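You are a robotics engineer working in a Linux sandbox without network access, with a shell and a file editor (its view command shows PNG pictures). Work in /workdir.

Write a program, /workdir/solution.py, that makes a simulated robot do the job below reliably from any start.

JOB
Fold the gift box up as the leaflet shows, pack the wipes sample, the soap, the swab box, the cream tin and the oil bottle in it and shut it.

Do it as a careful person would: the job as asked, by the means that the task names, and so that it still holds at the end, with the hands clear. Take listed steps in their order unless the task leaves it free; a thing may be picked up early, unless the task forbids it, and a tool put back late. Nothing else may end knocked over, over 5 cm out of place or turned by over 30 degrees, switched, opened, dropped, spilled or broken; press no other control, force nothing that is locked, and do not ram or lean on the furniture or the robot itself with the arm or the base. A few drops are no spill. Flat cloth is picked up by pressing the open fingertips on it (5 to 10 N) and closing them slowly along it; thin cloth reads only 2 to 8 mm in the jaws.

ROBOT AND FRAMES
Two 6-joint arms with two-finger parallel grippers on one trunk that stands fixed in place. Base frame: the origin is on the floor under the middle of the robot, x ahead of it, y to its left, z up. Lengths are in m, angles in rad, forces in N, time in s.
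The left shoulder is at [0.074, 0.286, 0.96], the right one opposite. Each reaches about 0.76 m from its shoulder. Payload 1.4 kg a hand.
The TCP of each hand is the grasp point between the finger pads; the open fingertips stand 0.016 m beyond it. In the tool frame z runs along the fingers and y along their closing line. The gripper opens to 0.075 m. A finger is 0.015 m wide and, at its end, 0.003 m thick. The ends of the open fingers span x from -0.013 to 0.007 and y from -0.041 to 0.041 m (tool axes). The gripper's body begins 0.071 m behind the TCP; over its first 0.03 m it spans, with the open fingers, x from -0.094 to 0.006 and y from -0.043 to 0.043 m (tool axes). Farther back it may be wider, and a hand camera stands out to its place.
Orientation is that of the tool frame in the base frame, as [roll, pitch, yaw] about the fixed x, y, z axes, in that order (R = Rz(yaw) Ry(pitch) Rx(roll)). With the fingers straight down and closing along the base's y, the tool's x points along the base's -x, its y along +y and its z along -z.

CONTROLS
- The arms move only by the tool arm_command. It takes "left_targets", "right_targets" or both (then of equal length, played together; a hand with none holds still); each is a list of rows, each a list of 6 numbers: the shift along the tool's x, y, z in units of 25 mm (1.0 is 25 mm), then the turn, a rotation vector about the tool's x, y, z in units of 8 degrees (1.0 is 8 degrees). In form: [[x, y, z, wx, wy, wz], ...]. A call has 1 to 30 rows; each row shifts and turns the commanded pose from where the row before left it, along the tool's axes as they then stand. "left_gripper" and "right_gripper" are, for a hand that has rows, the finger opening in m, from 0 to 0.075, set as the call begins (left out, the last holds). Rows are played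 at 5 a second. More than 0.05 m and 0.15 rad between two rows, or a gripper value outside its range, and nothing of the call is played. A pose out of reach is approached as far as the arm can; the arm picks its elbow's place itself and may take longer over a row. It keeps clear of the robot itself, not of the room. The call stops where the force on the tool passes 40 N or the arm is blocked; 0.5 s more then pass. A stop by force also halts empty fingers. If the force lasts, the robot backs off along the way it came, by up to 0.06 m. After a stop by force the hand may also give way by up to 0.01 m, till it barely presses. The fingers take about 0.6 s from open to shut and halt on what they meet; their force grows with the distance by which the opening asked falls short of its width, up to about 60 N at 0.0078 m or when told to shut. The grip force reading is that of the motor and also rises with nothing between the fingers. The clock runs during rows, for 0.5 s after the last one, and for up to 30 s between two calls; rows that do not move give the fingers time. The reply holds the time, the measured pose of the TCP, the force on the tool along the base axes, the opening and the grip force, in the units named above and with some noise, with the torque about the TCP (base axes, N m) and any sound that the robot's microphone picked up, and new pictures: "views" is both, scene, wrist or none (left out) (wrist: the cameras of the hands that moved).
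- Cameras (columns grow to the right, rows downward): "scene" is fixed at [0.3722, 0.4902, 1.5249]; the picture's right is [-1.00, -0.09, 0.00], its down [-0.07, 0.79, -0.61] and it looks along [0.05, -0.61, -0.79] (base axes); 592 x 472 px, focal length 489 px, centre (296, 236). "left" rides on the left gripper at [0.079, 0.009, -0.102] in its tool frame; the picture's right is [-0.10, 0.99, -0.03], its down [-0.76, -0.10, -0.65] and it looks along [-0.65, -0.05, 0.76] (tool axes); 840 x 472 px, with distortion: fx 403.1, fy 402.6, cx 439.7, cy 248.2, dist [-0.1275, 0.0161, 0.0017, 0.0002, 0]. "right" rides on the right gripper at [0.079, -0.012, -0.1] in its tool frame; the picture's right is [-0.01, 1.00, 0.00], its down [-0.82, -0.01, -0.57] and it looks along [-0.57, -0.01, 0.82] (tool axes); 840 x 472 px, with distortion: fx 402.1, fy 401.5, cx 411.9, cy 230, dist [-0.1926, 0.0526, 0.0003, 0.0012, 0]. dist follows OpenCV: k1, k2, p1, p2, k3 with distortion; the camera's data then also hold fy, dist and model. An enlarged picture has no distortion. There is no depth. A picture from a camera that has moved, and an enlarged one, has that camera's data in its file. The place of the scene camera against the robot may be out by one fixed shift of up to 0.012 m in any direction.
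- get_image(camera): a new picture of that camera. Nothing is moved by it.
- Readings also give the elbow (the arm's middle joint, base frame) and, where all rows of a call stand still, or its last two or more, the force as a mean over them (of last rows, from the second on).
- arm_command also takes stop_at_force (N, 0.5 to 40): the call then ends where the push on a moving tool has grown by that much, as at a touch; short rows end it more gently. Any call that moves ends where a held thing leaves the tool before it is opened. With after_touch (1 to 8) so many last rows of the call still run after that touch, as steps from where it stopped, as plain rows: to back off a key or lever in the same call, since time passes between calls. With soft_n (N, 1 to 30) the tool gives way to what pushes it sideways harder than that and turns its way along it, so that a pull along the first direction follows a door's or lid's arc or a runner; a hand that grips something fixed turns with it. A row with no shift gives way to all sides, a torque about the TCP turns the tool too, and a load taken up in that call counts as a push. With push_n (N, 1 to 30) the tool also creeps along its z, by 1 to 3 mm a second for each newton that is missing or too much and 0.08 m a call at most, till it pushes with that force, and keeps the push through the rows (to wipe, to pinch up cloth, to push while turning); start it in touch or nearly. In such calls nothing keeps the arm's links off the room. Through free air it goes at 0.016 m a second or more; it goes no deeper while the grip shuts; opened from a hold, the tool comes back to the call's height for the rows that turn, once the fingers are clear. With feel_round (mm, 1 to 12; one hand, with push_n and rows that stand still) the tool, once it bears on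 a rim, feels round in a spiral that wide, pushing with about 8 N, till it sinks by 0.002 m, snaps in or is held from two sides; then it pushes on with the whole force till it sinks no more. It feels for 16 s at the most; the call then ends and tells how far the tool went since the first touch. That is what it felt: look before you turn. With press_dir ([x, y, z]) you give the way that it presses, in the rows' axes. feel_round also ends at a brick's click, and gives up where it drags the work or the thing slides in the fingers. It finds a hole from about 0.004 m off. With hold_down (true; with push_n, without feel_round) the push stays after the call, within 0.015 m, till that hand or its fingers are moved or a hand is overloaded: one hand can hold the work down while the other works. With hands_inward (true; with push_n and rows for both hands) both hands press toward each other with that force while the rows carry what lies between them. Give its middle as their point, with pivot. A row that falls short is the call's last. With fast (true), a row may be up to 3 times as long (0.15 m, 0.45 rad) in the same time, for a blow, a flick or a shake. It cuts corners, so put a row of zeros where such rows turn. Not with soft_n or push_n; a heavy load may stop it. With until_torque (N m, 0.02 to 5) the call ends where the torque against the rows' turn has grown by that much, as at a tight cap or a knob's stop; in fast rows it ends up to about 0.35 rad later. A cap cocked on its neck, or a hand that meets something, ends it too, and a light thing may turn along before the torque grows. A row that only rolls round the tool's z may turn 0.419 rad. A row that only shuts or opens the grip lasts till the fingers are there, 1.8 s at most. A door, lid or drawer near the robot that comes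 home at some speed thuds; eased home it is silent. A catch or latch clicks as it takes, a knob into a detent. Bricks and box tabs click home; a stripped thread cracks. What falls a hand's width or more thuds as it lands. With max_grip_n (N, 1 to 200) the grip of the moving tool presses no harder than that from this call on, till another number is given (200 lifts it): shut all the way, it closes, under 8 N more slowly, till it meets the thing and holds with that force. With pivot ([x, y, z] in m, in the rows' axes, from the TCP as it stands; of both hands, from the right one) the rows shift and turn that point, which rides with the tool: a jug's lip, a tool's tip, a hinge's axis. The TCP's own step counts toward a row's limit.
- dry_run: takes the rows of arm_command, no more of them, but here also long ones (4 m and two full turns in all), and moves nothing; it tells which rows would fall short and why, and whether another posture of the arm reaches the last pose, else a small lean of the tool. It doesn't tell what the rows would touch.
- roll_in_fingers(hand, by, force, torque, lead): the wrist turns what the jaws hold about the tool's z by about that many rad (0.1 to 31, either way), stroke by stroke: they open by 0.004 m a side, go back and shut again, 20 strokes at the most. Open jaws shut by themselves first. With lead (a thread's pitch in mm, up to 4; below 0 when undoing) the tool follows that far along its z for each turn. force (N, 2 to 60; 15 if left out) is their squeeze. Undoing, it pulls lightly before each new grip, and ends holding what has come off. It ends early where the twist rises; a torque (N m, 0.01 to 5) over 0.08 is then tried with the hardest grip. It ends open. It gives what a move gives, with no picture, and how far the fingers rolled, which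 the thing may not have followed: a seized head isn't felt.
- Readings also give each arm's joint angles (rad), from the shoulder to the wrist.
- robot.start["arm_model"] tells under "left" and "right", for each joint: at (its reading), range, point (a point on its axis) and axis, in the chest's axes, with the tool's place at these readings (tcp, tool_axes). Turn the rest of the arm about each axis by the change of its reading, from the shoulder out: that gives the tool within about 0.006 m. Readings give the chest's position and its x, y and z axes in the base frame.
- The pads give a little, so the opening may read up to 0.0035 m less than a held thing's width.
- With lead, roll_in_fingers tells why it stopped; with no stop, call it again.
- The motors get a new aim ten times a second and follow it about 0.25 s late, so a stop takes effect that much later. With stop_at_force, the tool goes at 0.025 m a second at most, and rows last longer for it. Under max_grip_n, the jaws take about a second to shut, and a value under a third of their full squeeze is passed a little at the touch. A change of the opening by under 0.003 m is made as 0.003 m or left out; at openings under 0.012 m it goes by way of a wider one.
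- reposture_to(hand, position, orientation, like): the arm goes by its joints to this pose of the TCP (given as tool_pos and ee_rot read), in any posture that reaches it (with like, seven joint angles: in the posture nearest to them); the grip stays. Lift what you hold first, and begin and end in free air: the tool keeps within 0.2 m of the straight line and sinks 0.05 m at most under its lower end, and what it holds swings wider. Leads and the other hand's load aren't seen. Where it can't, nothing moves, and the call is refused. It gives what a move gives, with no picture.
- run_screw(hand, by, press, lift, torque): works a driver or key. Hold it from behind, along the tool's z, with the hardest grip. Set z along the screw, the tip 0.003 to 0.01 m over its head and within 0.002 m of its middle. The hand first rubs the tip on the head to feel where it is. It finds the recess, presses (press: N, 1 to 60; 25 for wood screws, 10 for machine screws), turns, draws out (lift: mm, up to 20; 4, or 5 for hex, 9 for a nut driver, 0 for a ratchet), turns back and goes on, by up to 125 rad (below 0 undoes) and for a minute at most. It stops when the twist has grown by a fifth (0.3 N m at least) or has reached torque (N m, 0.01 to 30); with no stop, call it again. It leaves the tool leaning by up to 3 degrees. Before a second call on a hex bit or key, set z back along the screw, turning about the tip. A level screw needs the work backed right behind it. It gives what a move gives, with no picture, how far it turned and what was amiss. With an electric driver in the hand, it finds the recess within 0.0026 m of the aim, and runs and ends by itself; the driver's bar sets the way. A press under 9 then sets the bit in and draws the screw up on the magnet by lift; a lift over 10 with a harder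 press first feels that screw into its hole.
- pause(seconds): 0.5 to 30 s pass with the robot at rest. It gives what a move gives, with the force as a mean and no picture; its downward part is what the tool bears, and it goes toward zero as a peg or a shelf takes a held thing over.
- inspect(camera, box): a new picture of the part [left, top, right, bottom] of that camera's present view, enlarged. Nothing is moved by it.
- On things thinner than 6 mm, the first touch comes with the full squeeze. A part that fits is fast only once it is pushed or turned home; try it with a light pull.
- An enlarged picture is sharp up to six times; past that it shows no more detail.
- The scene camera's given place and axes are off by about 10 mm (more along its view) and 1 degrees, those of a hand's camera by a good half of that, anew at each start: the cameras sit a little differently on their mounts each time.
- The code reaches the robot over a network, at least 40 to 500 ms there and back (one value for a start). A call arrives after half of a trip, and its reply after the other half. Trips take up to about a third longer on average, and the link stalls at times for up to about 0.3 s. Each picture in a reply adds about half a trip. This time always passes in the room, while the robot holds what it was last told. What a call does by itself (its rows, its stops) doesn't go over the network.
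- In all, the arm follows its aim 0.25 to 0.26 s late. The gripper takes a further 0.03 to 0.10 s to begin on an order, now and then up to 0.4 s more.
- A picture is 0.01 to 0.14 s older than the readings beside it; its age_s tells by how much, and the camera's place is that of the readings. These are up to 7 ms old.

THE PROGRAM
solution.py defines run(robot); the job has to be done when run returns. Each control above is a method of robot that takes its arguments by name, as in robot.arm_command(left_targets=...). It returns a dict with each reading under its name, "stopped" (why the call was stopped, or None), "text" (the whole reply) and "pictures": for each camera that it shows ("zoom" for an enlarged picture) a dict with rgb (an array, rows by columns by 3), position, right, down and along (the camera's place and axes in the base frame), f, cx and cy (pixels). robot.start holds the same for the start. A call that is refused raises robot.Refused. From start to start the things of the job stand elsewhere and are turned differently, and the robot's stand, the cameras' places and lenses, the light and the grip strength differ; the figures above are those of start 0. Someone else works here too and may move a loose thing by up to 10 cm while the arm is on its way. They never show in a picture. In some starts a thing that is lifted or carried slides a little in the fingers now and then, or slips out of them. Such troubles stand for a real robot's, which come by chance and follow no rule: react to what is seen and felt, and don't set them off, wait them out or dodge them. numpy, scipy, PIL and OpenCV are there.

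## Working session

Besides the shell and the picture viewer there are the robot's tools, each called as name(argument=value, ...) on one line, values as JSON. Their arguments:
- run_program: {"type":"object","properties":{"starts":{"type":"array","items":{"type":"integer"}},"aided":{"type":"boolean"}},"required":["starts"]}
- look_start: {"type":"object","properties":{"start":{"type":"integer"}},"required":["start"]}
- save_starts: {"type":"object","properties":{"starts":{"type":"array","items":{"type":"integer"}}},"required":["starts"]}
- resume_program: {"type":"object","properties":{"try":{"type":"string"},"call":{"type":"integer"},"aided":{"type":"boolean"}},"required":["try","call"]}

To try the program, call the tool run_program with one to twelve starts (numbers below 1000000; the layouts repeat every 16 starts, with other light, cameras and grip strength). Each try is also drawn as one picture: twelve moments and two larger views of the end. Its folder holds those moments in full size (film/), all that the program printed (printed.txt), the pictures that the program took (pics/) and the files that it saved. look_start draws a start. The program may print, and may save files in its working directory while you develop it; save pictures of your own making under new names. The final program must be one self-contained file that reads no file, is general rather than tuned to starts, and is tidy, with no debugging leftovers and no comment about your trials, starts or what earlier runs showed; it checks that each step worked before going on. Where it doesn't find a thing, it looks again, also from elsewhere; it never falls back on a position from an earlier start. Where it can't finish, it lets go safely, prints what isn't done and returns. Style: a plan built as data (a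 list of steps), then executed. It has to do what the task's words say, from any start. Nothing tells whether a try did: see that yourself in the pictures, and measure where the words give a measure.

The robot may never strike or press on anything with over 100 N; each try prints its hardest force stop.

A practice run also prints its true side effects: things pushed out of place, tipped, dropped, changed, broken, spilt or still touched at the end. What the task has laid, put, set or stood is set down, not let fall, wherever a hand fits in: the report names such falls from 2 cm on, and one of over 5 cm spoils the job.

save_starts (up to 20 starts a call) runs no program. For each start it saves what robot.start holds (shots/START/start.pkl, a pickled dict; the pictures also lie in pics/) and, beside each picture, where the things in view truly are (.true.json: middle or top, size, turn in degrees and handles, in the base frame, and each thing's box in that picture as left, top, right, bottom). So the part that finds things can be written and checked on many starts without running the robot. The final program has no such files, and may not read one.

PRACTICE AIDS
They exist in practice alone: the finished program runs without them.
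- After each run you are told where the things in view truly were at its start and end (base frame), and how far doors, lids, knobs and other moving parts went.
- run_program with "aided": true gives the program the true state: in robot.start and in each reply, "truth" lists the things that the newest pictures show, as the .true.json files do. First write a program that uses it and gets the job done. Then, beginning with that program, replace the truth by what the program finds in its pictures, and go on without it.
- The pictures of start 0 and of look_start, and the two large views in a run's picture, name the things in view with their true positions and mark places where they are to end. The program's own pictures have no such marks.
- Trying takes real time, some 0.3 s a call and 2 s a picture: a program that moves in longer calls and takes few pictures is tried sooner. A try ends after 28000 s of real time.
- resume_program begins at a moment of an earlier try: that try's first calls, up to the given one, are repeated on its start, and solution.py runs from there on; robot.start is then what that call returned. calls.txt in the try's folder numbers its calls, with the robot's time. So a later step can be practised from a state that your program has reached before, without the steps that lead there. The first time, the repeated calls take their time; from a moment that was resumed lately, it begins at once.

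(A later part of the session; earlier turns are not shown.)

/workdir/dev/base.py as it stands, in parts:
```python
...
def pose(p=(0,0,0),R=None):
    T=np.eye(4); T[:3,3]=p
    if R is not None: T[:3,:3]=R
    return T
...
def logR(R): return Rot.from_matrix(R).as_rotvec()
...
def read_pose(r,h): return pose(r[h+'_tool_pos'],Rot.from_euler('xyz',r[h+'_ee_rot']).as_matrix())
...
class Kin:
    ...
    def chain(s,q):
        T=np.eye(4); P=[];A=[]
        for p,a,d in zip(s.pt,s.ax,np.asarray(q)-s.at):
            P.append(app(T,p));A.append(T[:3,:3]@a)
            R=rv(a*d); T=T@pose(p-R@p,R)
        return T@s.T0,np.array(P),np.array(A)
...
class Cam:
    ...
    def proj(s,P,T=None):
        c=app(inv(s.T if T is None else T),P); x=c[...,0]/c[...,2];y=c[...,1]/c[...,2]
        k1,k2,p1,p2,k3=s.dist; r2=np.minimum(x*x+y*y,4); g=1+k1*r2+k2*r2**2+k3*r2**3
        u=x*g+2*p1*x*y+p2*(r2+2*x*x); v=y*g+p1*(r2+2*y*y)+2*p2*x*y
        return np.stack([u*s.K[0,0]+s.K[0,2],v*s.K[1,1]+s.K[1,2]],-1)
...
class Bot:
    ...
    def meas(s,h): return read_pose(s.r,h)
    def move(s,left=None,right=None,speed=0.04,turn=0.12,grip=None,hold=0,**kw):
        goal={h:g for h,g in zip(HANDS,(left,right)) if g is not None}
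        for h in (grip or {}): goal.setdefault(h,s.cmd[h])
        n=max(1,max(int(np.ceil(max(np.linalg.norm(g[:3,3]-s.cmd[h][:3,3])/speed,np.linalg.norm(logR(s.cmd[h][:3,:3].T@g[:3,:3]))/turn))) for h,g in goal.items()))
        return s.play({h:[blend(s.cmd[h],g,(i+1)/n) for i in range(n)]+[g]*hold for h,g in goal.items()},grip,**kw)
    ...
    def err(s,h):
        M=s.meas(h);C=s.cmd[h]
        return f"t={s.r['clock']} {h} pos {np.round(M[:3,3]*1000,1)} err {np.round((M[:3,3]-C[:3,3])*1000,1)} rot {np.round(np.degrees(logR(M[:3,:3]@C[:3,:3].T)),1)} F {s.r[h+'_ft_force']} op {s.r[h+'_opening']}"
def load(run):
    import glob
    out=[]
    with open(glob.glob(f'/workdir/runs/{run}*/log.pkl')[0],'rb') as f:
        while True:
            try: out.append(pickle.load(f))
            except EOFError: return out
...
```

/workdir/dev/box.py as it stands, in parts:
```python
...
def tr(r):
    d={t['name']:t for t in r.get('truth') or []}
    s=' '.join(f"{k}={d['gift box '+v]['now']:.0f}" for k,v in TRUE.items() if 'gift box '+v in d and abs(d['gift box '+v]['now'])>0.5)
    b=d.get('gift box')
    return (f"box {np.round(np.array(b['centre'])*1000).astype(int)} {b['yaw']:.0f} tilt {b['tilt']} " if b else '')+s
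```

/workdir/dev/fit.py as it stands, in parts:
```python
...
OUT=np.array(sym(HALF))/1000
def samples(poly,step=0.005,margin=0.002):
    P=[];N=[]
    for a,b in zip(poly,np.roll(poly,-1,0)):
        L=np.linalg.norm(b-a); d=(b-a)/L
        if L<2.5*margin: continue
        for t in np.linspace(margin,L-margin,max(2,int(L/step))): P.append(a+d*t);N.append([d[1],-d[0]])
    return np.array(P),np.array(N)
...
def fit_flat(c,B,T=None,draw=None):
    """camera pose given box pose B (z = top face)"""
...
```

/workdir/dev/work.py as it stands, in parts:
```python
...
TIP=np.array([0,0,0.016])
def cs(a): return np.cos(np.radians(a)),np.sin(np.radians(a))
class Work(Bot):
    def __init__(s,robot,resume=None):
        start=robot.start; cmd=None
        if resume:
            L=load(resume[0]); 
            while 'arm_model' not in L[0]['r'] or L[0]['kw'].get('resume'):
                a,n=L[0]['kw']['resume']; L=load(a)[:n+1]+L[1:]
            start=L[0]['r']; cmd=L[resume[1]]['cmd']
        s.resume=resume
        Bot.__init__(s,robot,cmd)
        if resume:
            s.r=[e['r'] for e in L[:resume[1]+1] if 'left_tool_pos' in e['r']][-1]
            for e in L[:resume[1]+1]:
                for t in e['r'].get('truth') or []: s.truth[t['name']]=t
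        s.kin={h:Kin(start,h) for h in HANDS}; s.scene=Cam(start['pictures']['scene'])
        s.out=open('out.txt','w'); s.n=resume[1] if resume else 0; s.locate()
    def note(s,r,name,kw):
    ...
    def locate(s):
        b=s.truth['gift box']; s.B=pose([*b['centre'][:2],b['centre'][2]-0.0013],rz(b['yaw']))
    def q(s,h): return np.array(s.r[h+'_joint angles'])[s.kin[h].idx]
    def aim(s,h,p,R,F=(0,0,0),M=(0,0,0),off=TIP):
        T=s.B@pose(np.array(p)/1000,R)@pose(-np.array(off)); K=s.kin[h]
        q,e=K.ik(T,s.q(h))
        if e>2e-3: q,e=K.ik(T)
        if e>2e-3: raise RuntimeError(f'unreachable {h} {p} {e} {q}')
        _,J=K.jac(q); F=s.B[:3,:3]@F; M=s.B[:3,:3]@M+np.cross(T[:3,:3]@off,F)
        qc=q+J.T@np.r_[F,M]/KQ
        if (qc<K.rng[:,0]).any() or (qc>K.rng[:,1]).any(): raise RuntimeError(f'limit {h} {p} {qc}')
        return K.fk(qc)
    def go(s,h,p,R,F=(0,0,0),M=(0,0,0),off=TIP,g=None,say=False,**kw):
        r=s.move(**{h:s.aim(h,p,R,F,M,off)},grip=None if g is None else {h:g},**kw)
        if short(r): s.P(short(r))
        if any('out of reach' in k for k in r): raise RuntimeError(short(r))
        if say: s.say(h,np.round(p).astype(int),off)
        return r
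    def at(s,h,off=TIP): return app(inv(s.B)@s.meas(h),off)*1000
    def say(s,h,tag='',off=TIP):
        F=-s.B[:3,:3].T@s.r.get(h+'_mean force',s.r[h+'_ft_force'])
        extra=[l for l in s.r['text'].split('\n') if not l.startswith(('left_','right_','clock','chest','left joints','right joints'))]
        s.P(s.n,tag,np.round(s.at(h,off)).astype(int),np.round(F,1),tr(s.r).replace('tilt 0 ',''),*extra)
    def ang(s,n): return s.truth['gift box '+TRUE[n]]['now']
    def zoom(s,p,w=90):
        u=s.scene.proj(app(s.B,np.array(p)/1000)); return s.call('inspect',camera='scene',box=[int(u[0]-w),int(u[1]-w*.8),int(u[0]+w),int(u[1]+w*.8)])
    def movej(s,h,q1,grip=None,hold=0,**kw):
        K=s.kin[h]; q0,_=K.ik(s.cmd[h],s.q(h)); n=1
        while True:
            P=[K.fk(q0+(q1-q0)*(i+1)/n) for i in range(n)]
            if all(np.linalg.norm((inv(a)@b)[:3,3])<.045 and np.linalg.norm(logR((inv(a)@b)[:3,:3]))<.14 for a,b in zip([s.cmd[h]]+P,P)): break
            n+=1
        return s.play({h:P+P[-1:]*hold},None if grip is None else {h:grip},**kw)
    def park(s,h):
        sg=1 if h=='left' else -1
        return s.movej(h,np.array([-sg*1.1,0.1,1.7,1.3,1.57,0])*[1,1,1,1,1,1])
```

```bash
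cd /workdir; python - <<'E'
s=open('dev/work.py').read()
s=s[:s.index("    def park")]+'''    def park(s,h): return s.movej(h,np.array([-1.1,0.1,1.7,1.3,1.57,0]))
'''
open('dev/work.py','w').write(s)
E
cat > solution.py <<'E'
import sys; sys.path.insert(0,'/workdir/dev')
from work import *
from fit import *
def run(robot):
    b=Work(robot); rng=np.random.default_rng(1)
    P,_=samples(OUT); P=app(b.B,np.c_[P,np.zeros(len(P))])
    for h in HANDS:
        K=b.kin[h]; c=Cam(robot.start['pictures'][h]); X=inv(read_pose(robot.start,h))@c.T
        n=0
        while n<14:
            R=rv(np.r_[rng.normal(0,.45,2),0])@rz(rng.uniform(-180,180))@DOWN
            T=pose(b.B[:3,3]+np.r_[rng.uniform(-.2,.2,2),rng.uniform(.08,.2)],R)
            if R[2,2]>-.55: continue
            uv=c.proj(P,T@X); cz=app(inv(T@X),P)
            vis=(uv[:,0]>0)&(uv[:,0]<840)&(uv[:,1]>0)&(uv[:,1]<400)&(np.hypot(cz[:,0],cz[:,1])<1.4*cz[:,2])
            if vis.mean()<.8 or T[0,3]>.5: continue
            q,e=K.ik(T,[.5,.5,1.2,1,1.57,0])
            if e>1e-3: continue
            n+=1
            b.movej(h,q,grip=[.075,.04,0][n%3],hold=3,views='wrist')
            if n%4==0:
                for sg in (1,-1):
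                    b.movej(h,np.clip(q+sg*.04,K.rng[:,0],K.rng[:,1])); b.movej(h,q,hold=3,views='wrist')
        b.move(**{h:pose([0,0,.08])@b.cmd[h]}) if K.ik(pose([0,0,.08])@b.cmd[h],b.q(h))[1]<1e-3 else None
        b.park(h)
E
```

```text
(no output)
```

run_program(starts=[0], aided=true)

```text
start 0: the program crashed; ended at 26 s after 12 calls; force stops 0; side effects: none; picture: runs/013_start0/film.png
truly, at the start (base frame, m): gift box middle [0.414, 0.071, 0.737], turned -87.0 degrees; wipes sample middle [0.337, -0.27, 0.747], turned 70.0 degrees; gift box inside top [0.416, 0.071, 0.739], turned -87.0 degrees; soap middle [0.511, -0.357, 0.746], turned 128.0 degrees; swab box middle [0.572, -0.136, 0.745], turned 70.0 degrees; cream tin middle [0.36, -0.189, 0.745], turned 3.0 degrees; oil bottle middle [0.437, -0.3, 0.745], turned 75.0 degrees; gift box inner wall middle [0.276, 0.064, 0.737], turned to 0.0 degrees (shut 90.0, open 0.0); gift box wall top middle [0.301, 0.065, 0.737], turned to 0.0 degrees (shut 90.0, open 0.0); gift box front wall middle [0.327, 0.067, 0.737], turned to -0.1 degrees (shut 90.0, open 0.0); gift box right front ear middle [0.332, -0.077, 0.737], turned to -0.0 degrees (shut 90.0, open 0.0); gift box left front ear middle [0.318, 0.21, 0.737], turned to -0.0 degrees (shut 90.0, open 0.0); gift box right side middle [0.421, -0.073, 0.737], turned to -0.0 degrees (shut 90.0, open 0.0); gift box left side middle [0.407, 0.215, 0.737], turned to -0.0 degrees (shut 90.0, open 0.0); gift box back wall middle [0.501, 0.075, 0.737], turned to -0.0 degrees (shut 90.0, open 0.0); gift box right back ear middle [0.507, -0.069, 0.737], turned to 0.0 degrees (shut 90.0, open 0.0)
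truly, at the end (base frame, m): gift box middle [0.414, 0.071, 0.737], turned -87.0 degrees; wipes sample middle [0.337, -0.27, 0.747], turned 70.0 degrees; gift box inside top [0.416, 0.071, 0.739], turned -87.0 degrees; soap middle [0.511, -0.357, 0.746], turned 128.0 degrees; swab box middle [0.572, -0.136, 0.745], turned 70.0 degrees; cream tin middle [0.36, -0.189, 0.745], turned 3.0 degrees; oil bottle middle [0.437, -0.3, 0.745], turned 75.0 degrees; gift box left front ear middle [0.318, 0.21, 0.737], turned to -0.0 degrees (shut 90.0, open 0.0); gift box left side middle [0.407, 0.215, 0.737], turned to -0.0 degrees (shut 90.0, open 0.0); gift box inner wall middle [0.276, 0.064, 0.737], turned to 0.0 degrees (shut 90.0, open 0.0); gift box wall top middle [0.301, 0.065, 0.737], turned to 0.0 degrees (shut 90.0, open 0.0); gift box front wall middle [0.327, 0.067, 0.737], turned to -0.1 degrees (shut 90.0, open 0.0); tub nozzle middle [0.424, 0.392, 0.749], turned -145.0 degrees; gift box left back ear middle [0.493, 0.218, 0.737], turned to 0.0 degrees (shut 90.0, open 0.0); gift box back wall middle [0.501, 0.075, 0.737], turned to -0.0 degrees (shut 90.0, open 0.0); tub nozzle middle [0.512, 0.46, 0.749], turned -113.0 degrees
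truly, parts that move: gift box inner wall turns from 90 (shut) to 0 (open) degrees: 0 at the start, 0 to 0 on the way, 0 at the end; gift box wall top turns from 90 (shut) to 0 (open) degrees: 0 at the start, 0 to 0 on the way, 0 at the end; gift box front wall turns from 90 (shut) to 0 (open) degrees: -0.1 at the start, -0.1 to -0.1 on the way, -0.1 at the end; gift box right front ear turns from 90 (shut) to 0 (open) degrees: -0 at the start, -0 to -0 on the way, -0 at the end; gift box left front ear turns from 90 (shut) to 0 (open) degrees: -0 at the start, -0 to -0 on the way, -0 at the end; gift box right side turns from 90 (shut) to 0 (open) degrees: -0 at the start, -0 to -0 on the way, -0 at the end; gift box left side turns from 90 (shut) to 0 (open) degrees: -0 at the start, -0 to -0 on the way, -0 at the end; gift box back wall turns from 90 (shut) to 0 (open) degrees: -0 at the start, -0 to -0 on the way, -0 at the end
STOPPED stopped in row 11 (left hand): the arm was blocked (arm near the robot's body); the commanded pose is now the measured one
Traceback (most recent call last):
  File "solution.py", line 20, in run
    b.movej(h,q,grip=[.075,.04,0][n%3],hold=3,views='wrist')
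    ~~~~~~~^^^^^^^^^^^^^^^^^^^^^^^^^^^^^^^^^^^^^^^^^^^^^^^^^
  File "/workdir/dev/work.py", line 59, in movej
    return s.play({h:P+P[-1:]*hold},None if grip is None else {h:grip},**kw)
           ~~~~~~^^^^^^^^^^^^^^^^^^^^^^^^^^^^^^^^^^^^^^^^^^^^^^^^^^^^^^^^^^^
  File "/workdir/dev/base.py", line 93, in play
    if any('out of reach' in k for k in r): raise SystemError(str(short(r)))
                                            ^^^^^^^^^^^^^^^^^^^^^^^^^^^^^^^^
SystemError: ["left hand out of reach, approached as far as the arm can: row 11 (row 11: the arm would meet the robot's body; short by 0.02 m and 0.122 rad)"]
```

```bash
cd /workdir; cat > solution.py <<'E'
import sys; sys.path.insert(0,'/workdir/dev')
from work import *
from fit import *
def run(robot):
    b=Work(robot); rng=np.random.default_rng(1); b.check=True
    P,_=samples(OUT); P=app(b.B,np.c_[P,np.zeros(len(P))])
    for h in HANDS:
        K=b.kin[h]; c=Cam(robot.start['pictures'][h]); X=inv(read_pose(robot.start,h))@c.T
        n=0
        while n<15:
            R=rv(np.r_[rng.normal(0,.45,2),0])@rz(rng.uniform(-180,180))@DOWN
            T=pose(b.B[:3,3]+np.r_[rng.uniform(-.2,.2,2),rng.uniform(.08,.2)],R)
            if R[2,2]>-.55: continue
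            uv=c.proj(P,T@X); cz=app(inv(T@X),P)
            vis=(uv[:,0]>0)&(uv[:,0]<840)&(uv[:,1]>0)&(uv[:,1]<400)&(np.hypot(cz[:,0],cz[:,1])<1.4*cz[:,2])
            if vis.mean()<.75 or T[0,3]>.5: continue
            q,e=K.ik(T,[.5,.5,1.2,1,1.57,0])
            if e>1e-3: continue
            try:
                b.movej(h,q,grip=[.075,.04,0][n%3],hold=3,views='wrist'); n+=1
                if n%4==0:
                    for sg in (1,-1):
                        b.movej(h,np.clip(q+sg*.04,K.rng[:,0]+.01,K.rng[:,1]-.01)); b.movej(h,q,hold=3,views='wrist')
            except RuntimeError as e: b.P(str(e)[:200])
        b.park(h)
    # scan for the body: straight rows between random poses near the plate
    out=[]
    for h,sg in zip(HANDS,(1,-1)):
      K=b.kin[h]
      while len(out)<(300 if sg==1 else 330):
        R=rv(np.r_[rng.normal(0,.5,2),0])@rz(rng.uniform(-180,180))@DOWN
        T=pose([rng.uniform(.12,.36),sg*rng.uniform(-.15,.55),rng.uniform(.73,.9)],R)
        q,e=K.ik(T,[.5,.5,1.2,1,1.57,0])
        if e>1e-3: continue
        A=b.cmd[h]; rows=[]
        for G in (pose([.36,sg*.3,.95],DOWN),T):
            Dl=inv(A)@G; A=G; rows.append([float(x) for x in np.r_[Dl[:3,3]/0.025,np.degrees(logR(Dl[:3,:3]))/8]])
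        out.append((h,T,q,robot.dry_run(**{h+'_targets':rows})['text']))
    pickle.dump(out,open('body.pkl','wb'))
E
```

```text
(no output)
```

run_program(starts=[0], aided=true)

```text
start 0: the program ran to its end; ended at 163 s after 444 calls; force stops 0; side effects: none; picture: runs/014_start0/film.png
truly, at the start (base frame, m): gift box middle [0.414, 0.071, 0.737], turned -87.0 degrees; wipes sample middle [0.337, -0.27, 0.747], turned 70.0 degrees; gift box inside top [0.416, 0.071, 0.739], turned -87.0 degrees; soap middle [0.511, -0.357, 0.746], turned 128.0 degrees; swab box middle [0.572, -0.136, 0.745], turned 70.0 degrees; cream tin middle [0.36, -0.189, 0.745], turned 3.0 degrees; oil bottle middle [0.437, -0.3, 0.745], turned 75.0 degrees; gift box inner wall middle [0.276, 0.064, 0.737], turned to 0.0 degrees (shut 90.0, open 0.0); gift box wall top middle [0.301, 0.065, 0.737], turned to 0.0 degrees (shut 90.0, open 0.0); gift box front wall middle [0.327, 0.067, 0.737], turned to -0.1 degrees (shut 90.0, open 0.0); gift box right front ear middle [0.332, -0.077, 0.737], turned to -0.0 degrees (shut 90.0, open 0.0); gift box left front ear middle [0.318, 0.21, 0.737], turned to -0.0 degrees (shut 90.0, open 0.0); gift box right side middle [0.421, -0.073, 0.737], turned to -0.0 degrees (shut 90.0, open 0.0); gift box left side middle [0.407, 0.215, 0.737], turned to -0.0 degrees (shut 90.0, open 0.0); gift box back wall middle [0.501, 0.075, 0.737], turned to -0.0 degrees (shut 90.0, open 0.0); gift box right back ear middle [0.507, -0.069, 0.737], turned to 0.0 degrees (shut 90.0, open 0.0)
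truly, at the end (base frame, m): gift box middle [0.414, 0.071, 0.737], turned -87.0 degrees; wipes sample middle [0.337, -0.27, 0.747], turned 70.0 degrees; gift box inside top [0.416, 0.071, 0.739], turned -87.0 degrees; soap middle [0.511, -0.357, 0.746], turned 128.0 degrees; swab box middle [0.572, -0.136, 0.745], turned 70.0 degrees; cream tin middle [0.36, -0.189, 0.745], turned 3.0 degrees; oil bottle middle [0.437, -0.3, 0.745], turned 75.0 degrees; gift box left front ear middle [0.318, 0.21, 0.737], turned to -0.0 degrees (shut 90.0, open 0.0)
truly, parts that move: gift box inner wall turns from 90 (shut) to 0 (open) degrees: 0 at the start, 0 to 0 on the way, 0 at the end; gift box wall top turns from 90 (shut) to 0 (open) degrees: 0 at the start, 0 to 0 on the way, 0 at the end; gift box front wall turns from 90 (shut) to 0 (open) degrees: -0.1 at the start, -0.1 to -0.1 on the way, -0.1 at the end; gift box right front ear turns from 90 (shut) to 0 (open) degrees: -0 at the start, -0 to -0 on the way, -0 at the end; gift box left front ear turns from 90 (shut) to 0 (open) degrees: -0 at the start, -0 to -0 on the way, -0 at the end; gift box right side turns from 90 (shut) to 0 (open) degrees: -0 at the start, -0 to -0 on the way, -0 at the end; gift box left side turns from 90 (shut) to 0 (open) degrees: -0 at the start, -0 to -0 on the way, -0 at the end; gift box back wall turns from 90 (shut) to 0 (open) degrees: -0 at the start, -0 to -0 on the way, -0 at the end
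STOPPED stopped in row 11 (left hand): the arm was blocked (arm near the robot's body); the commanded pose is now the measured one
```

```bash
cd /workdir; cut -c1-150 runs/014*/out.txt | head -5; cat > dev/a14.py <<'E'
from work import *
from fit import *
L=load('014'); st=L[0]['r']; tb=[t for t in st['truth'] if t['name']=='gift box'][0]; print(tb)
B=pose([*tb['centre'][:2],tb['centre'][2]+0.0015],rz(tb['yaw']))
data=[];ims=[]
for i,e in enumerate(L):
    r=e['r']
    if e['name']!='arm_command': continue
    for h in HANDS:
        if h in r.get('pictures',{}):
            c=Cam(r['pictures'][h]); d=[None]
            try: T,n,m=fit_flat(c,B,draw=d)
            except Exception as x: print('fail',x); continue
            M=read_pose(r,h); X=inv(M)@c.T; Tt=T@inv(X)
            print(i,h[0],n,round(m,2),np.round((Tt[:3,3]-M[:3,3])*1000,1),np.round(np.degrees(logR(Tt[:3,:3]@M[:3,:3].T)),1),'tool',np.round((inv(M)@Tt)[:3,3]*1000,1),np.round(np.degrees(logR((inv(M)@Tt)[:3,:3])),1))
            data.append(dict(i=i,h=h,T=T,M=M,X=X,q=np.array(r[h+'_joint angles'])[[0,1,3,4,5,6]],cmd=e['cmd'][h],n=n,m=m)); ims.append(cv2.resize(d[1],(280,157),interpolation=cv2.INTER_AREA))
pickle.dump(data,open('/tmp/cal14.pkl','wb'))
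while len(ims)%6: ims.append(ims[0]*0)
cv2.imwrite('/tmp/a.png',np.vstack([np.hstack(ims[i:i+6]) for i in range(0,len(ims),6)]))
E
cd dev; python a14.py
```

```text
left hand would fall short: row 11 (row 11: the arm would meet the robot's body; short by 0.02 m and 0.122 rad; no clear posture reaches the last pose
left hand would fall short: row 12, 13, 14, 15 (row 12: the arm would meet the robot's body; short by 0.008 m and 0.105 rad; no clear posture reaches 
{'name': 'gift box', 'centre': [0.414, 0.071, 0.737], 'size': [0.243, 0.128, 0.003], 'yaw': -87.0, 'tilt': 0, 'foot_top_z': [0.736, 0.739]}
2 l 197 0.02 [  1.7 -12.8  -0.2] [-1.1 -2.5 -0.1] tool [ -5.1 -11.4  -3.3] [ 0.4 -2.5 -0.9]
4 l 186 0.03 [ 2.3 -8.2  8.1] [-0.5 -2.6 -0. ] tool [  0.7 -10.3  -5.7] [ 1.8 -1.9  0.2]
6 l 152 0.04 [ 0.5 -9.5  2.6] [-0.5 -2.5 -0. ] tool [-4.  -8.5 -3.1] [-0.4 -2.5 -0.3]
8 l 153 0.04 [ 3.5 -1.4  2.8] [ 1.4 -2.3 -0.5] tool [-2.5 -3.4 -2.2] [-0.4 -2.5  1.1]
12 l 152 0.19 [ 3.5 -1.6  3.1] [ 1.5 -2.3 -0.5] tool [-2.3 -3.6 -2.4] [-0.4 -2.5  1.1]
16 l 157 0.04 [ 3.6 -0.7  2.8] [ 1.4 -2.4 -0.3] tool [-2.8 -2.8 -2.3] [-0.3 -2.6  1. ]
18 l 189 0.02 [  3.1 -12.7   1.9] [-1.2 -2.4 -0.3] tool [  3.3 -11.8  -4.8] [ 2.2 -1.2 -0.8]
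20 l 171 0.02 [ 1.6 -2.9 -2.2] [ 1.5 -2.9 -0.9] tool [-2.6 -0.4  3. ] [-2.6 -1.1  2. ]
22 l 187 0.47 [-6.3 -6.4  0.7] [-0.1 -3.  -0. ] tool [-4.8 -6.6 -3.8] [-2.8 -0.4 -0.9]
24 l 173 0.01 [ 2.2 -8.5  5.9] [-0.9 -2.3 -0. ] tool [ 2.2 -8.7 -5.7] [ 2.1 -0.9 -0.8]
28 l 177 0.01 [ 1.  -9.9  5.8] [-0.9 -2.3 -0.3] tool [ 3.7 -8.7 -6.5] [ 2.2 -0.9 -0.7]
32 l 173 0.03 [ 3.  -8.2  5.5] [-0.8 -2.2  0. ] tool [ 1.6 -8.9 -4.9] [ 2.  -1.  -0.9]
34 l 197 0.01 [-1.2 -9.1  7.4] [-0.6 -2.6  0.2] tool [ -4.7 -10.1  -3.9] [-0.3 -2.6  0.4]
36 l 158 0.03 [ 3.  -3.7  9.8] [-0.8 -2.5  0.4] tool [ 1.7 -9.3 -5.5] [ 2.4 -1.   0.4]
38 l 162 0.02 [ -1.8 -10.1   0.3] [-0.3 -2.7 -0.2] tool [-5.7 -8.1 -2.8] [-1.7 -2.1 -0.4]
41 l 179 0.01 [ 5.5 -5.9  4.2] [-0.4 -2.6 -0. ] tool [ 2.9 -7.9 -3.4] [ 2.5 -0.8 -0. ]
45 l 181 0.03 [ 4.  -7.2  4.4] [-0.4 -2.5 -0.2] tool [ 4.6 -7.1 -3.9] [ 2.5 -0.6  0.1]
49 l 180 0.05 [ 5.3 -6.1  4.9] [-0.5 -2.5  0. ] tool [ 3.1 -8.  -4. ] [ 2.5 -0.6 -0.1]
51 l 189 0.1 [ 0.9 -9.5  3.3] [-0.5 -2.5  0.1] tool [-5.1 -8.4 -2.4] [-0.5 -2.6  0. ]
53 l 142 0.01 [ -5.7 -13.7  -2.7] [-2.2 -1.8 -0.4] tool [ -5.7 -11.4  -8.1] [ 0.2 -2.  -2. ]
56 l 163 0.07 [-0.2 -6.2  2.8] [ 0.2 -2.9 -0.4] tool [-5.5 -3.9 -0.9] [-2.3 -1.3  1.2]
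60 r 229 0.03 [ 6.8  2.9 -2.6] [-2.6 -1.9  3. ] tool [-4.3 -6.5  0.8] [ 1.6  3.4 -2.2]
62 r 195 0.05 [5.3 6.  7.8] [-3.5 -2.6  2.2] tool [-4.5 -9.7 -3.4] [ 3.2  1.5 -3.4]
64 r 204 0.03 [ 5.3 -2.3  1.4] [-4.5 -2.6  1.5] tool [-5.1  2.6  1.6] [-0.2 -4.3 -3.3]
66 r 199 0.02 [8.  1.4 4.8] [-3.3 -3.   2.2] tool [-4.8 -8.  -1.6] [ 3.5  1.1 -3.3]
70 r 202 0.06 [7.9 2.  5. ] [-3.3 -3.   2.2] tool [-5.3 -7.7 -1.9] [ 3.5  1.2 -3.3]
74 r 197 0.05 [9.  0.3 5.2] [-3.2 -3.   2. ] tool [-4.3 -9.3 -1.6] [ 3.5  1.1 -3.2]
76 r 249 0.01 [10.6 -3.7 -1.5] [-3.9 -2.7  0.1] tool [-7.1 -8.1  3.5] [ 3.7 -0.7 -2.8]
78 r 168 0.01 [ 7.6 -0.2  6.5] [-3.9 -3.2  1.5] tool [-8.1 -5.9 -0.6] [ 3.8 -1.6 -3.3]
80 r 179 0.04 [7.5 1.7 4. ] [-3.2 -3.2  1.8] tool [-3.2 -8.  -1. ] [ 3.1  2.  -3.2]
82 r 223 0.06 [7.4 1.2 1.2] [-3.4 -2.1  1.9] tool [-4.3 -6.3 -0.7] [ 2.8  2.4 -2.4]
86 r 219 0.03 [6.9 2.  0.9] [-3.4 -2.1  2.1] tool [-4.8 -5.5 -0.3] [ 2.7  2.5 -2.6]
90 r 220 0.01 [7.6 1.3 1.2] [-3.3 -2.1  1.9] tool [-4.4 -6.4 -0.7] [ 2.7  2.4 -2.4]
92 r 194 0.03 [ 7.  -0.1 -0.8] [-4.  -1.8  1.2] tool [-5.2 -4.2  2.2] [ 3.6  1.1 -2.6]
94 r 176 0.04 [12.3  2.5  3.9] [-2.9 -2.6  3.1] tool [-9.  -8.7 -3.9] [ 4.1  0.5 -2.8]
96 r 209 0.03 [10.  -2.8  0.2] [-3.7 -3.1  2.1] tool [-8.5 -5.9  0.6] [ 4.2 -1.6 -2.7]
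98 r 243 0.03 [4.6 2.2 2.7] [-3.6 -1.9  0.6] tool [-4.4 -3.6  1.1] [ 2.3  1.7 -3. ]
102 r 242 0.02 [4.7 2.1 2.9] [-3.6 -2.   0.6] tool [-4.4 -3.9  0.9] [ 2.3  1.7 -3. ]
106 r 249 0.04 [5.1 1.  2.9] [-3.5 -1.9  0.3] tool [-3.6 -4.7  1. ] [ 2.4  1.7 -2.8]
108 r 151 0.04 [ 6.9 -0.8 -9.2] [-4.2 -0.9  0.1] tool [-9.2  0.9  7. ] [ 1.5 -3.6 -1.8]
110 r 191 0.03 [11.4 -1.1  1.4] [-2.9 -3.5  2.1] tool [ -5.7 -10.   -0.5] [ 4.3  0.4 -2.7]
112 r 229 0.04 [10.7 -1.8  4.2] [-3.7 -3.3  2. ] tool [-9.9 -6.   0.7] [ 3.6 -2.2 -3.3]
```

```bash
cd /workdir/dev; cat > a14b.py <<'E'
from work import *
from scipy.optimize import least_squares
L=load('014'); st=L[0]['r']; data=pickle.load(open('/tmp/cal14.pkl','rb'))
def grav(K,q):
    T,P,A=K.chain(q); pts=[(1,(P[1]+P[2])/2,1.4),(2,(P[2]+P[3])/2,1.0),(3,(P[3]+P[4])/2,.46),(4,P[5],.35),(5,app(T,[0,0,-.11]),.75)]
    return np.array([sum(np.cross(p-P[j],[0,0,-9.81*m])@A[j] for k,p,m in pts if k>=j) for j in range(6)])
for h in HANDS:
    K=Kin(st,h); Dd=[d for d in data if d['h']==h]
    for d in Dd: d['g']=grav(K,d['q']); d['s']=K.ik(d['cmd'],d['q'])[0]-d['q']; d['E']=inv(K.fk(d['q']))@d['M']
    def pred(x,d):
        q=d['q']+x[:6]+x[18:24]*d['g']+x[24:30]*np.sign(d['s'])+x[30:36]*np.tanh(d['g']/0.1)
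        return pose(K.pt[0])@pose(x[12:15],rv(x[15:18]))@pose(-K.pt[0])@K.fk(q)@d['E']@d['X']@pose(x[6:9],rv(x[9:12]))
    for name,idx in (('off+he',range(12)),('base+he',range(6,18)),('off+he+baserot',[*range(12),15,16]),('off+he+base',range(18)),('off+he+flex',[*range(12),*range(19,23)]),('+baserot',[*range(12),15,16,*range(19,23)]),('+gsign',[*range(12),15,16,*range(19,23),31,33,34]),('all',range(36))):
        idx=list(idx)
        def res(y):
            x=np.zeros(36); x[idx]=y; o=[]
            for d in Dd:
                A=pred(x,d)@inv(d['X']); Bt=d['T']@inv(d['X']); o.append(np.r_[(Bt[:3,3]-A[:3,3])*1000,np.degrees(logR(Bt[:3,:3]@A[:3,:3].T))*3])
            return np.r_[np.concatenate(o),y*10]
        o=least_squares(res,np.zeros(len(idx)),loss='soft_l1'); r=o.fun[:-len(idx)].reshape(-1,6)
        print(h,name,np.round(r.std(0)/[1,1,1,3,3,3],2),np.round(o.x*1000).astype(int))
E
python a14b.py
```

```text
left off+he [1.45 1.76 1.3  0.13 0.22 0.24] [ 12  -8  27 -57  21  10  -4   5  -5  -3   0   5]
left base+he [1.48 2.2  3.66 1.03 0.29 0.28] [ -3   7  -6  -2  -5   3   0  -7 -17  -6 -39   5]
left off+he+baserot [1.38 1.66 1.53 0.13 0.19 0.22] [ 12 -11  27 -54  17   6  -5   4  -4  -2   3   0   5  -3]
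left off+he+base [1.06 0.78 0.75 0.17 0.13 0.18] [  0   5   9 -53  19   2  -3   4  -1   0  -3   6  -8  -2   3   2  -4   0]
left off+he+flex [1.36 1.58 0.81 0.18 0.2  0.22] [ 15 -30  33 -49  23  12  -5   3  -3   0   0   3   2  -2   6   7]
left +baserot [1.31 1.66 0.93 0.14 0.19 0.17] [ 15 -26  33 -49  20  11  -5   3  -3   3   2   3  -1  -7   2  -2   8  16]
left +gsign [1.25 1.67 0.92 0.15 0.19 0.18] [ 15 -13  31 -49  20  12  -5   3  -2   2   1   4  -1  -7   2  -1  12  14 -13  -2   1]
left all [0.8  0.64 0.59 0.08 0.12 0.09] [  1  -1   1 -49  23   1  -4   3  -1   2  -2   4  -8  -2   2  -3  -4  -1   0   1   1  12  10 -39  -2   0   0   0   0   0   0  -1   1  -2   0   9]
right off+he [1.76 1.77 1.78 0.15 0.15 0.16] [ 14  16 -27  31  58  -4  -3   3   4  -9   8 -33]
right base+he [2.   1.49 3.03 0.67 1.58 0.87] [ -3   5   0   8  -7 -70   2   3   3 -14  -3  -6]
right off+he+baserot [1.75 1.7  1.82 0.16 0.14 0.14] [ 14  24 -27  29  56  -6  -3   3   4  -8   8 -29   2  -8]
right off+he+base [0.67 0.95 0.56 0.1  0.15 0.12] [ 10   4   8  15  56 -10  -2   3  -1 -11   2 -21   9   5   0  -2  -7  10]
right off+he+flex [1.44 1.85 1.55 0.24 0.15 0.16] [ 14  20 -32  30  59  -2  -3   3   4 -10  10 -34  -1   1   7  -6]
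right +baserot [1.48 1.7  1.52 0.24 0.14 0.13] [ 13  33 -32  28  55  -3  -4   3   4  -7  10 -31   4 -12  -1   1   8   5]
right +gsign [1.34 1.73 1.5  0.24 0.16 0.13] [ 13  17 -31  27  55  -4  -4   3   4  -8  10 -30   2 -10  -1   0   0 -17  17   5   5]
right all [0.32 0.71 0.32 0.08 0.12 0.1 ] [ 10  -4   4  16  57 -15  -1   3  -1  -8  -2 -18   9   6  -2   2  -9  10   0   1   0   1   9   8  -2  -1  -1  -1   0   0   0  -4   4   2   2  -1]
```

```bash
cd /workdir/dev; cat > a14c.py <<'E'
from work import *
L=load('014'); data=pickle.load(open('/tmp/cal14.pkl','rb'))
HE={'left':np.array([-3.5,3.5,-1,1,-2.5,5])/1000,'right':np.array([-1.5,3,-1,-10,0,-20])/1000}
rows=[]
for h,ids in (('left',(2,4,6)),('right',(60,62,64))):
    row=[]
    for i in ids:
        r=L[i]['r']; c=Cam(r['pictures'][h]); d=[d for d in data if d['i']==i][0]; o=r[h+'_opening']/2
        u0=c.proj(np.array([0,0,.016]),d['X']).astype(int); x0,y0=u0[0]-140,u0[1]-40; S=2
        im=cv2.resize(c.rgb[y0:y0+130,x0:x0+280,::-1],None,fx=S,fy=S,interpolation=cv2.INTER_CUBIC)
        P=np.array([[x,s*(o+y),.016] for x in(-.006,.006) for y in (0,.0025) for s in (1,-1)])
        for X,col in ((d['X'],(255,0,0)),(d['X']@pose(HE[h][:3],rv(HE[h][3:])),(0,255,0))):
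            for p in c.proj(P,X): cv2.circle(im,tuple(np.round((p-[x0,y0])*S).astype(int)),1,col,-1)
        row.append(im)
    rows.append(np.hstack(row))
cv2.imwrite('/tmp/a.png',np.vstack(rows))
B=pickle.load(open('/workdir/runs/014_start0/body.pkl','rb'))
import collections,re
print(collections.Counter(re.sub(r'[-\d.]+','',t[3])[:130] for t in B))
E
python a14c.py
```

```text
Counter({'every row is in reach': 232, "left hand would fall short: row  (row : the arm would meet the robot's body; short by  m and  rad; no clear posture reaches the la": 85, "right hand would fall short: row  (row : the arm would meet the robot's body; short by  m and  rad; no clear posture reaches the l": 5, 'left hand would fall short: row  (row : joint  at its end ( is at the shoulder); short by  m and  rad; no clear posture reaches th': 4, "left hand would fall short: row  (row : the arm would meet the robot's body; short by  m and  rad; another posture of the arm reac": 2, 'left hand would fall short: row  (row : joint  at its end ( is at the shoulder); short by  m and  rad; another posture of the arm ': 2})
```

View /tmp/a.png

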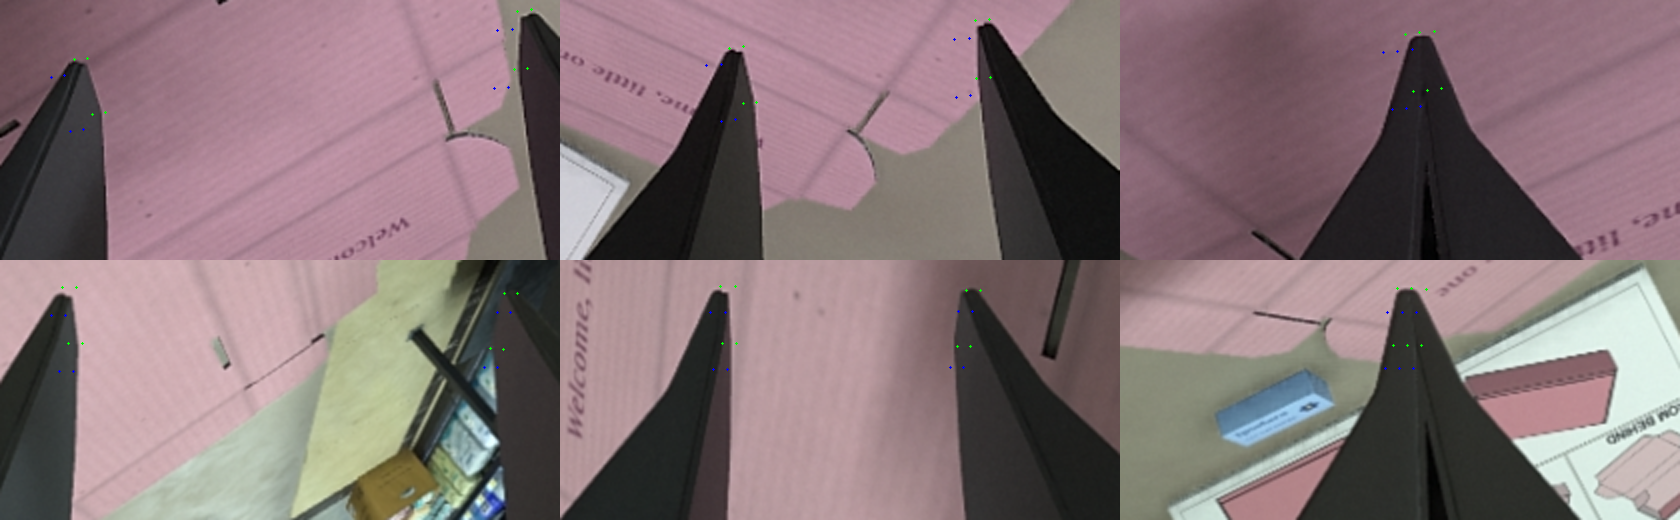

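```bash
cd /workdir
python - <<'E'
s=open('dev/work.py').read()
s=s.replace("class Work(Bot):","""CAL0={'left':np.array([0,5,9,-53,19,2,-3,4,-1,0,-3,6,-8,-2,3,2,-4,0])/1000,'right':np.array([10,4,8,15,56,-10,-2,3,-1,-11,2,-21,9,5,0,-2,-7,10])/1000}
class Work(Bot):""")
s=s.replace("s.out=open(","s.cal=CAL0; s.G={h:pose(s.kin[h].pt[0])@pose(s.cal[h][12:15],rv(s.cal[h][15:18]))@pose(-s.kin[h].pt[0]) for h in HANDS}\n        s.out=open(")
s=s.replace("b['centre'][2]-0.0013","b['centre'][2]-0.0015")
a=s.index("        q,e=K.ik(T,s.q(h))"); b=s.index("        if e>2e-3: raise")
s=s[:a]+"""        T=inv(s.G[h])@T; rng=K.rng; K.rng=rng+s.cal[h][:6,None]
        q,e=K.ik(T,s.q(h))
        if e>2e-3: q,e=K.ik(T,[.5,.5,1.2,1,1.57,0])
        K.rng=rng
"""+s[b:]
s=s.replace("qc=q+J.T","qc=q-s.cal[h][:6]+J.T")
s=s.replace("    def at(s,h,off=TIP): return app(inv(s.B)@s.meas(h),off)*1000","""    def true(s,h): return inv(s.B)@s.G[h]@s.kin[h].fk(s.q(h)+s.cal[h][:6])
    def at(s,h,off=TIP): return app(s.true(h),off)*1000
    def goj(s,h,p,R,g=None,off=TIP,**kw): return s.movej(h,s.kin[h].ik(s.aim(h,p,R,off=off),[.5,.5,1.2,1,1.57,0])[0],grip=g,**kw)""")
a=s.index("        extra=["); b=s.index("    def ang(")
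s=s[:a]+"""        extra=[l for l in s.r['text'].split('\\n') if not l.startswith(('left_','right_','clock','chest','left joints','right joints'))]
        z=-s.true(h)[:3,2]
        s.P(s.n,tag,np.round(s.at(h,off),1),'lean',np.round(np.degrees(np.arctan2(z[:2],z[2]))).astype(int),'F',np.round(F).astype(int),f"o{s.r[h+'_opening']*1000:.1f} g{s.r[h+'_grip_force']:.0f}",tr(s.r).replace('tilt 0 ',''),*extra)
"""+s[b:]
open('dev/work.py','w').write(s)
E
cat > solution.py <<'E'
import sys; sys.path.insert(0,'/workdir/dev')
from work import *
def pinch(b,h,s,H,N,top,step=3,y=0):
    name='side'+('L' if s<0 else 'R'); b.locate()
    A=[s*117,y,3]; op=.056; off=lambda:np.array([0,s*(b.r[h+'_opening']/2+.001),.016])
    b.go(h,[s*117,y,20],ry(s*3)@D,g=op,off=(0,s*(op/2+.001),.016),hold=2,max_grip_n=200)
    b.go(h,A,ry(s*4)@D,off=off(),speed=.01,say=1); b.go(h,A,ry(s*4)@D,(0,0,-N),off=off(),speed=.012,say=1)
    b.go(h,A,ry(s*4)@D,(0,0,-N),off=off(),g=0,max_grip_n=H,hold=7,say=1)
    for a in range(step,top+1,step):
        b.go(h,A,ry(s*(3-a))@D,(0,0,-N),off=off(),turn=.03,say=1)
        if b.r[h+'_opening']<.035: break
    b.move(grip={h:.06},hold=2); b.go(h,[s*117,y,50],D,off=off(),speed=.015,say=1)
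def run(robot):
    b=Work(robot)
    b.goj('left',[-145,0,60],D)
    for H,N,top,st in ((6,12,21,3),(10,16,21,3),(18,24,50,5)): pinch(b,'left',-1,H,N,top,st)
    h='left'; b.locate()
    b.go(h,[0,40,60],D,g=.075,max_grip_n=200); b.go(h,[0,40,3],D); b.go(h,[0,40,3],D,(0,0,-5),speed=.01,say=1)
    for i in range(1,7): b.go(h,[0,40-10*i,3],D,(0,0,-5),speed=.01,say=1)
    b.go(h,[0,0,80],D)
E
```

```text
(no output)
```

run_program(starts=[0], aided=true)

```text
start 0: the program ran to its end; ended at 76 s after 49 calls; force stops 1, the hardest at 40 N; side effects: none; picture: runs/015_start0/film.png
truly, at the start (base frame, m): gift box middle [0.414, 0.071, 0.737], turned -87.0 degrees; wipes sample middle [0.337, -0.27, 0.747], turned 70.0 degrees; gift box inside top [0.416, 0.071, 0.739], turned -87.0 degrees; soap middle [0.511, -0.357, 0.746], turned 128.0 degrees; swab box middle [0.572, -0.136, 0.745], turned 70.0 degrees; cream tin middle [0.36, -0.189, 0.745], turned 3.0 degrees; oil bottle middle [0.437, -0.3, 0.745], turned 75.0 degrees; gift box inner wall middle [0.276, 0.064, 0.737], turned to 0.0 degrees (shut 90.0, open 0.0); gift box wall top middle [0.301, 0.065, 0.737], turned to 0.0 degrees (shut 90.0, open 0.0); gift box front wall middle [0.327, 0.067, 0.737], turned to -0.1 degrees (shut 90.0, open 0.0); gift box right front ear middle [0.332, -0.077, 0.737], turned to -0.0 degrees (shut 90.0, open 0.0); gift box left front ear middle [0.318, 0.21, 0.737], turned to -0.0 degrees (shut 90.0, open 0.0); gift box right side middle [0.421, -0.073, 0.737], turned to -0.0 degrees (shut 90.0, open 0.0); gift box left side middle [0.407, 0.215, 0.737], turned to -0.0 degrees (shut 90.0, open 0.0); gift box back wall middle [0.501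, 0.075, 0.737], turned to -0.0 degrees (shut 90.0, open 0.0); gift box right back ear middle [0.507, -0.069, 0.737], turned to 0.0 degrees (shut 90.0, open 0.0)
truly, at the end (base frame, m): gift box middle [0.38, 0.059, 0.737], turned -84.0 degrees; wipes sample middle [0.337, -0.27, 0.747], turned 70.0 degrees; gift box inside top [0.382, 0.059, 0.739], turned -84.0 degrees; soap middle [0.511, -0.357, 0.746], turned 128.0 degrees; swab box middle [0.572, -0.136, 0.745], turned 70.0 degrees; cream tin middle [0.36, -0.189, 0.745], turned 3.0 degrees; oil bottle middle [0.437, -0.3, 0.745], turned 75.0 degrees; gift box back wall middle [0.466, 0.069, 0.737], turned to 0.0 degrees (shut 90.0, open 0.0); gift box front wall middle [0.294, 0.049, 0.737], turned to 0.0 degrees (shut 90.0, open 0.0); gift box lid middle [0.547, 0.078, 0.737], turned to -0.0 degrees (shut 90.0, open 0.0); gift box wall top middle [0.268, 0.046, 0.737], turned to -0.0 degrees (shut 90.0, open 0.0); gift box right side middle [0.397, -0.084, 0.737], turned to 0.0 degrees (shut 90.0, open 0.0); gift box left side middle [0.364, 0.202, 0.739], turned to 5.3 degrees (shut 90.0, open 0.0); gift box right back ear middle [0.482, -0.074, 0.737], turned to 0.0 degrees (shut 90.0, open 0.0); gift box left back ear middle [0.45, 0.212, 0.739], turned to 0.0 degrees (shut 90.0, open 0.0); gift box inner wall middle [0.243, 0.043, 0.737], turned to -0.0 degrees (shut 90.0, open 0.0)
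truly, parts that move: gift box inner wall turns from 90 (shut) to 0 (open) degrees: 0 at the start, 0 to 0 on the way, -0 at the end; gift box wall top turns from 90 (shut) to 0 (open) degrees: 0 at the start, 0 to 0 on the way, -0 at the end; gift box front wall turns from 90 (shut) to 0 (open) degrees: -0.1 at the start, -0.1 to 0.1 on the way, 0 at the end; gift box right front ear turns from 90 (shut) to 0 (open) degrees: -0 at the start, -0 to -0 on the way, -0 at the end; gift box left front ear turns from 90 (shut) to 0 (open) degrees: -0 at the start, -0 to -0 on the way, 0 at the end; gift box right side turns from 90 (shut) to 0 (open) degrees: -0 at the start, -0 to -0 on the way, 0 at the end; gift box left side turns from 90 (shut) to 0 (open) degrees: -0 at the start, -0 to 21.9 on the way, 5.3 at the end; gift box back wall turns from 90 (shut) to 0 (open) degrees: -0 at the start, -0 to -0 on the way, 0 at the end
STOPPED stopped in row 2 (left hand): the force on the tool passed its limit at 40 N (the readings are from after the stop); the commanded pose is now the measured one
```

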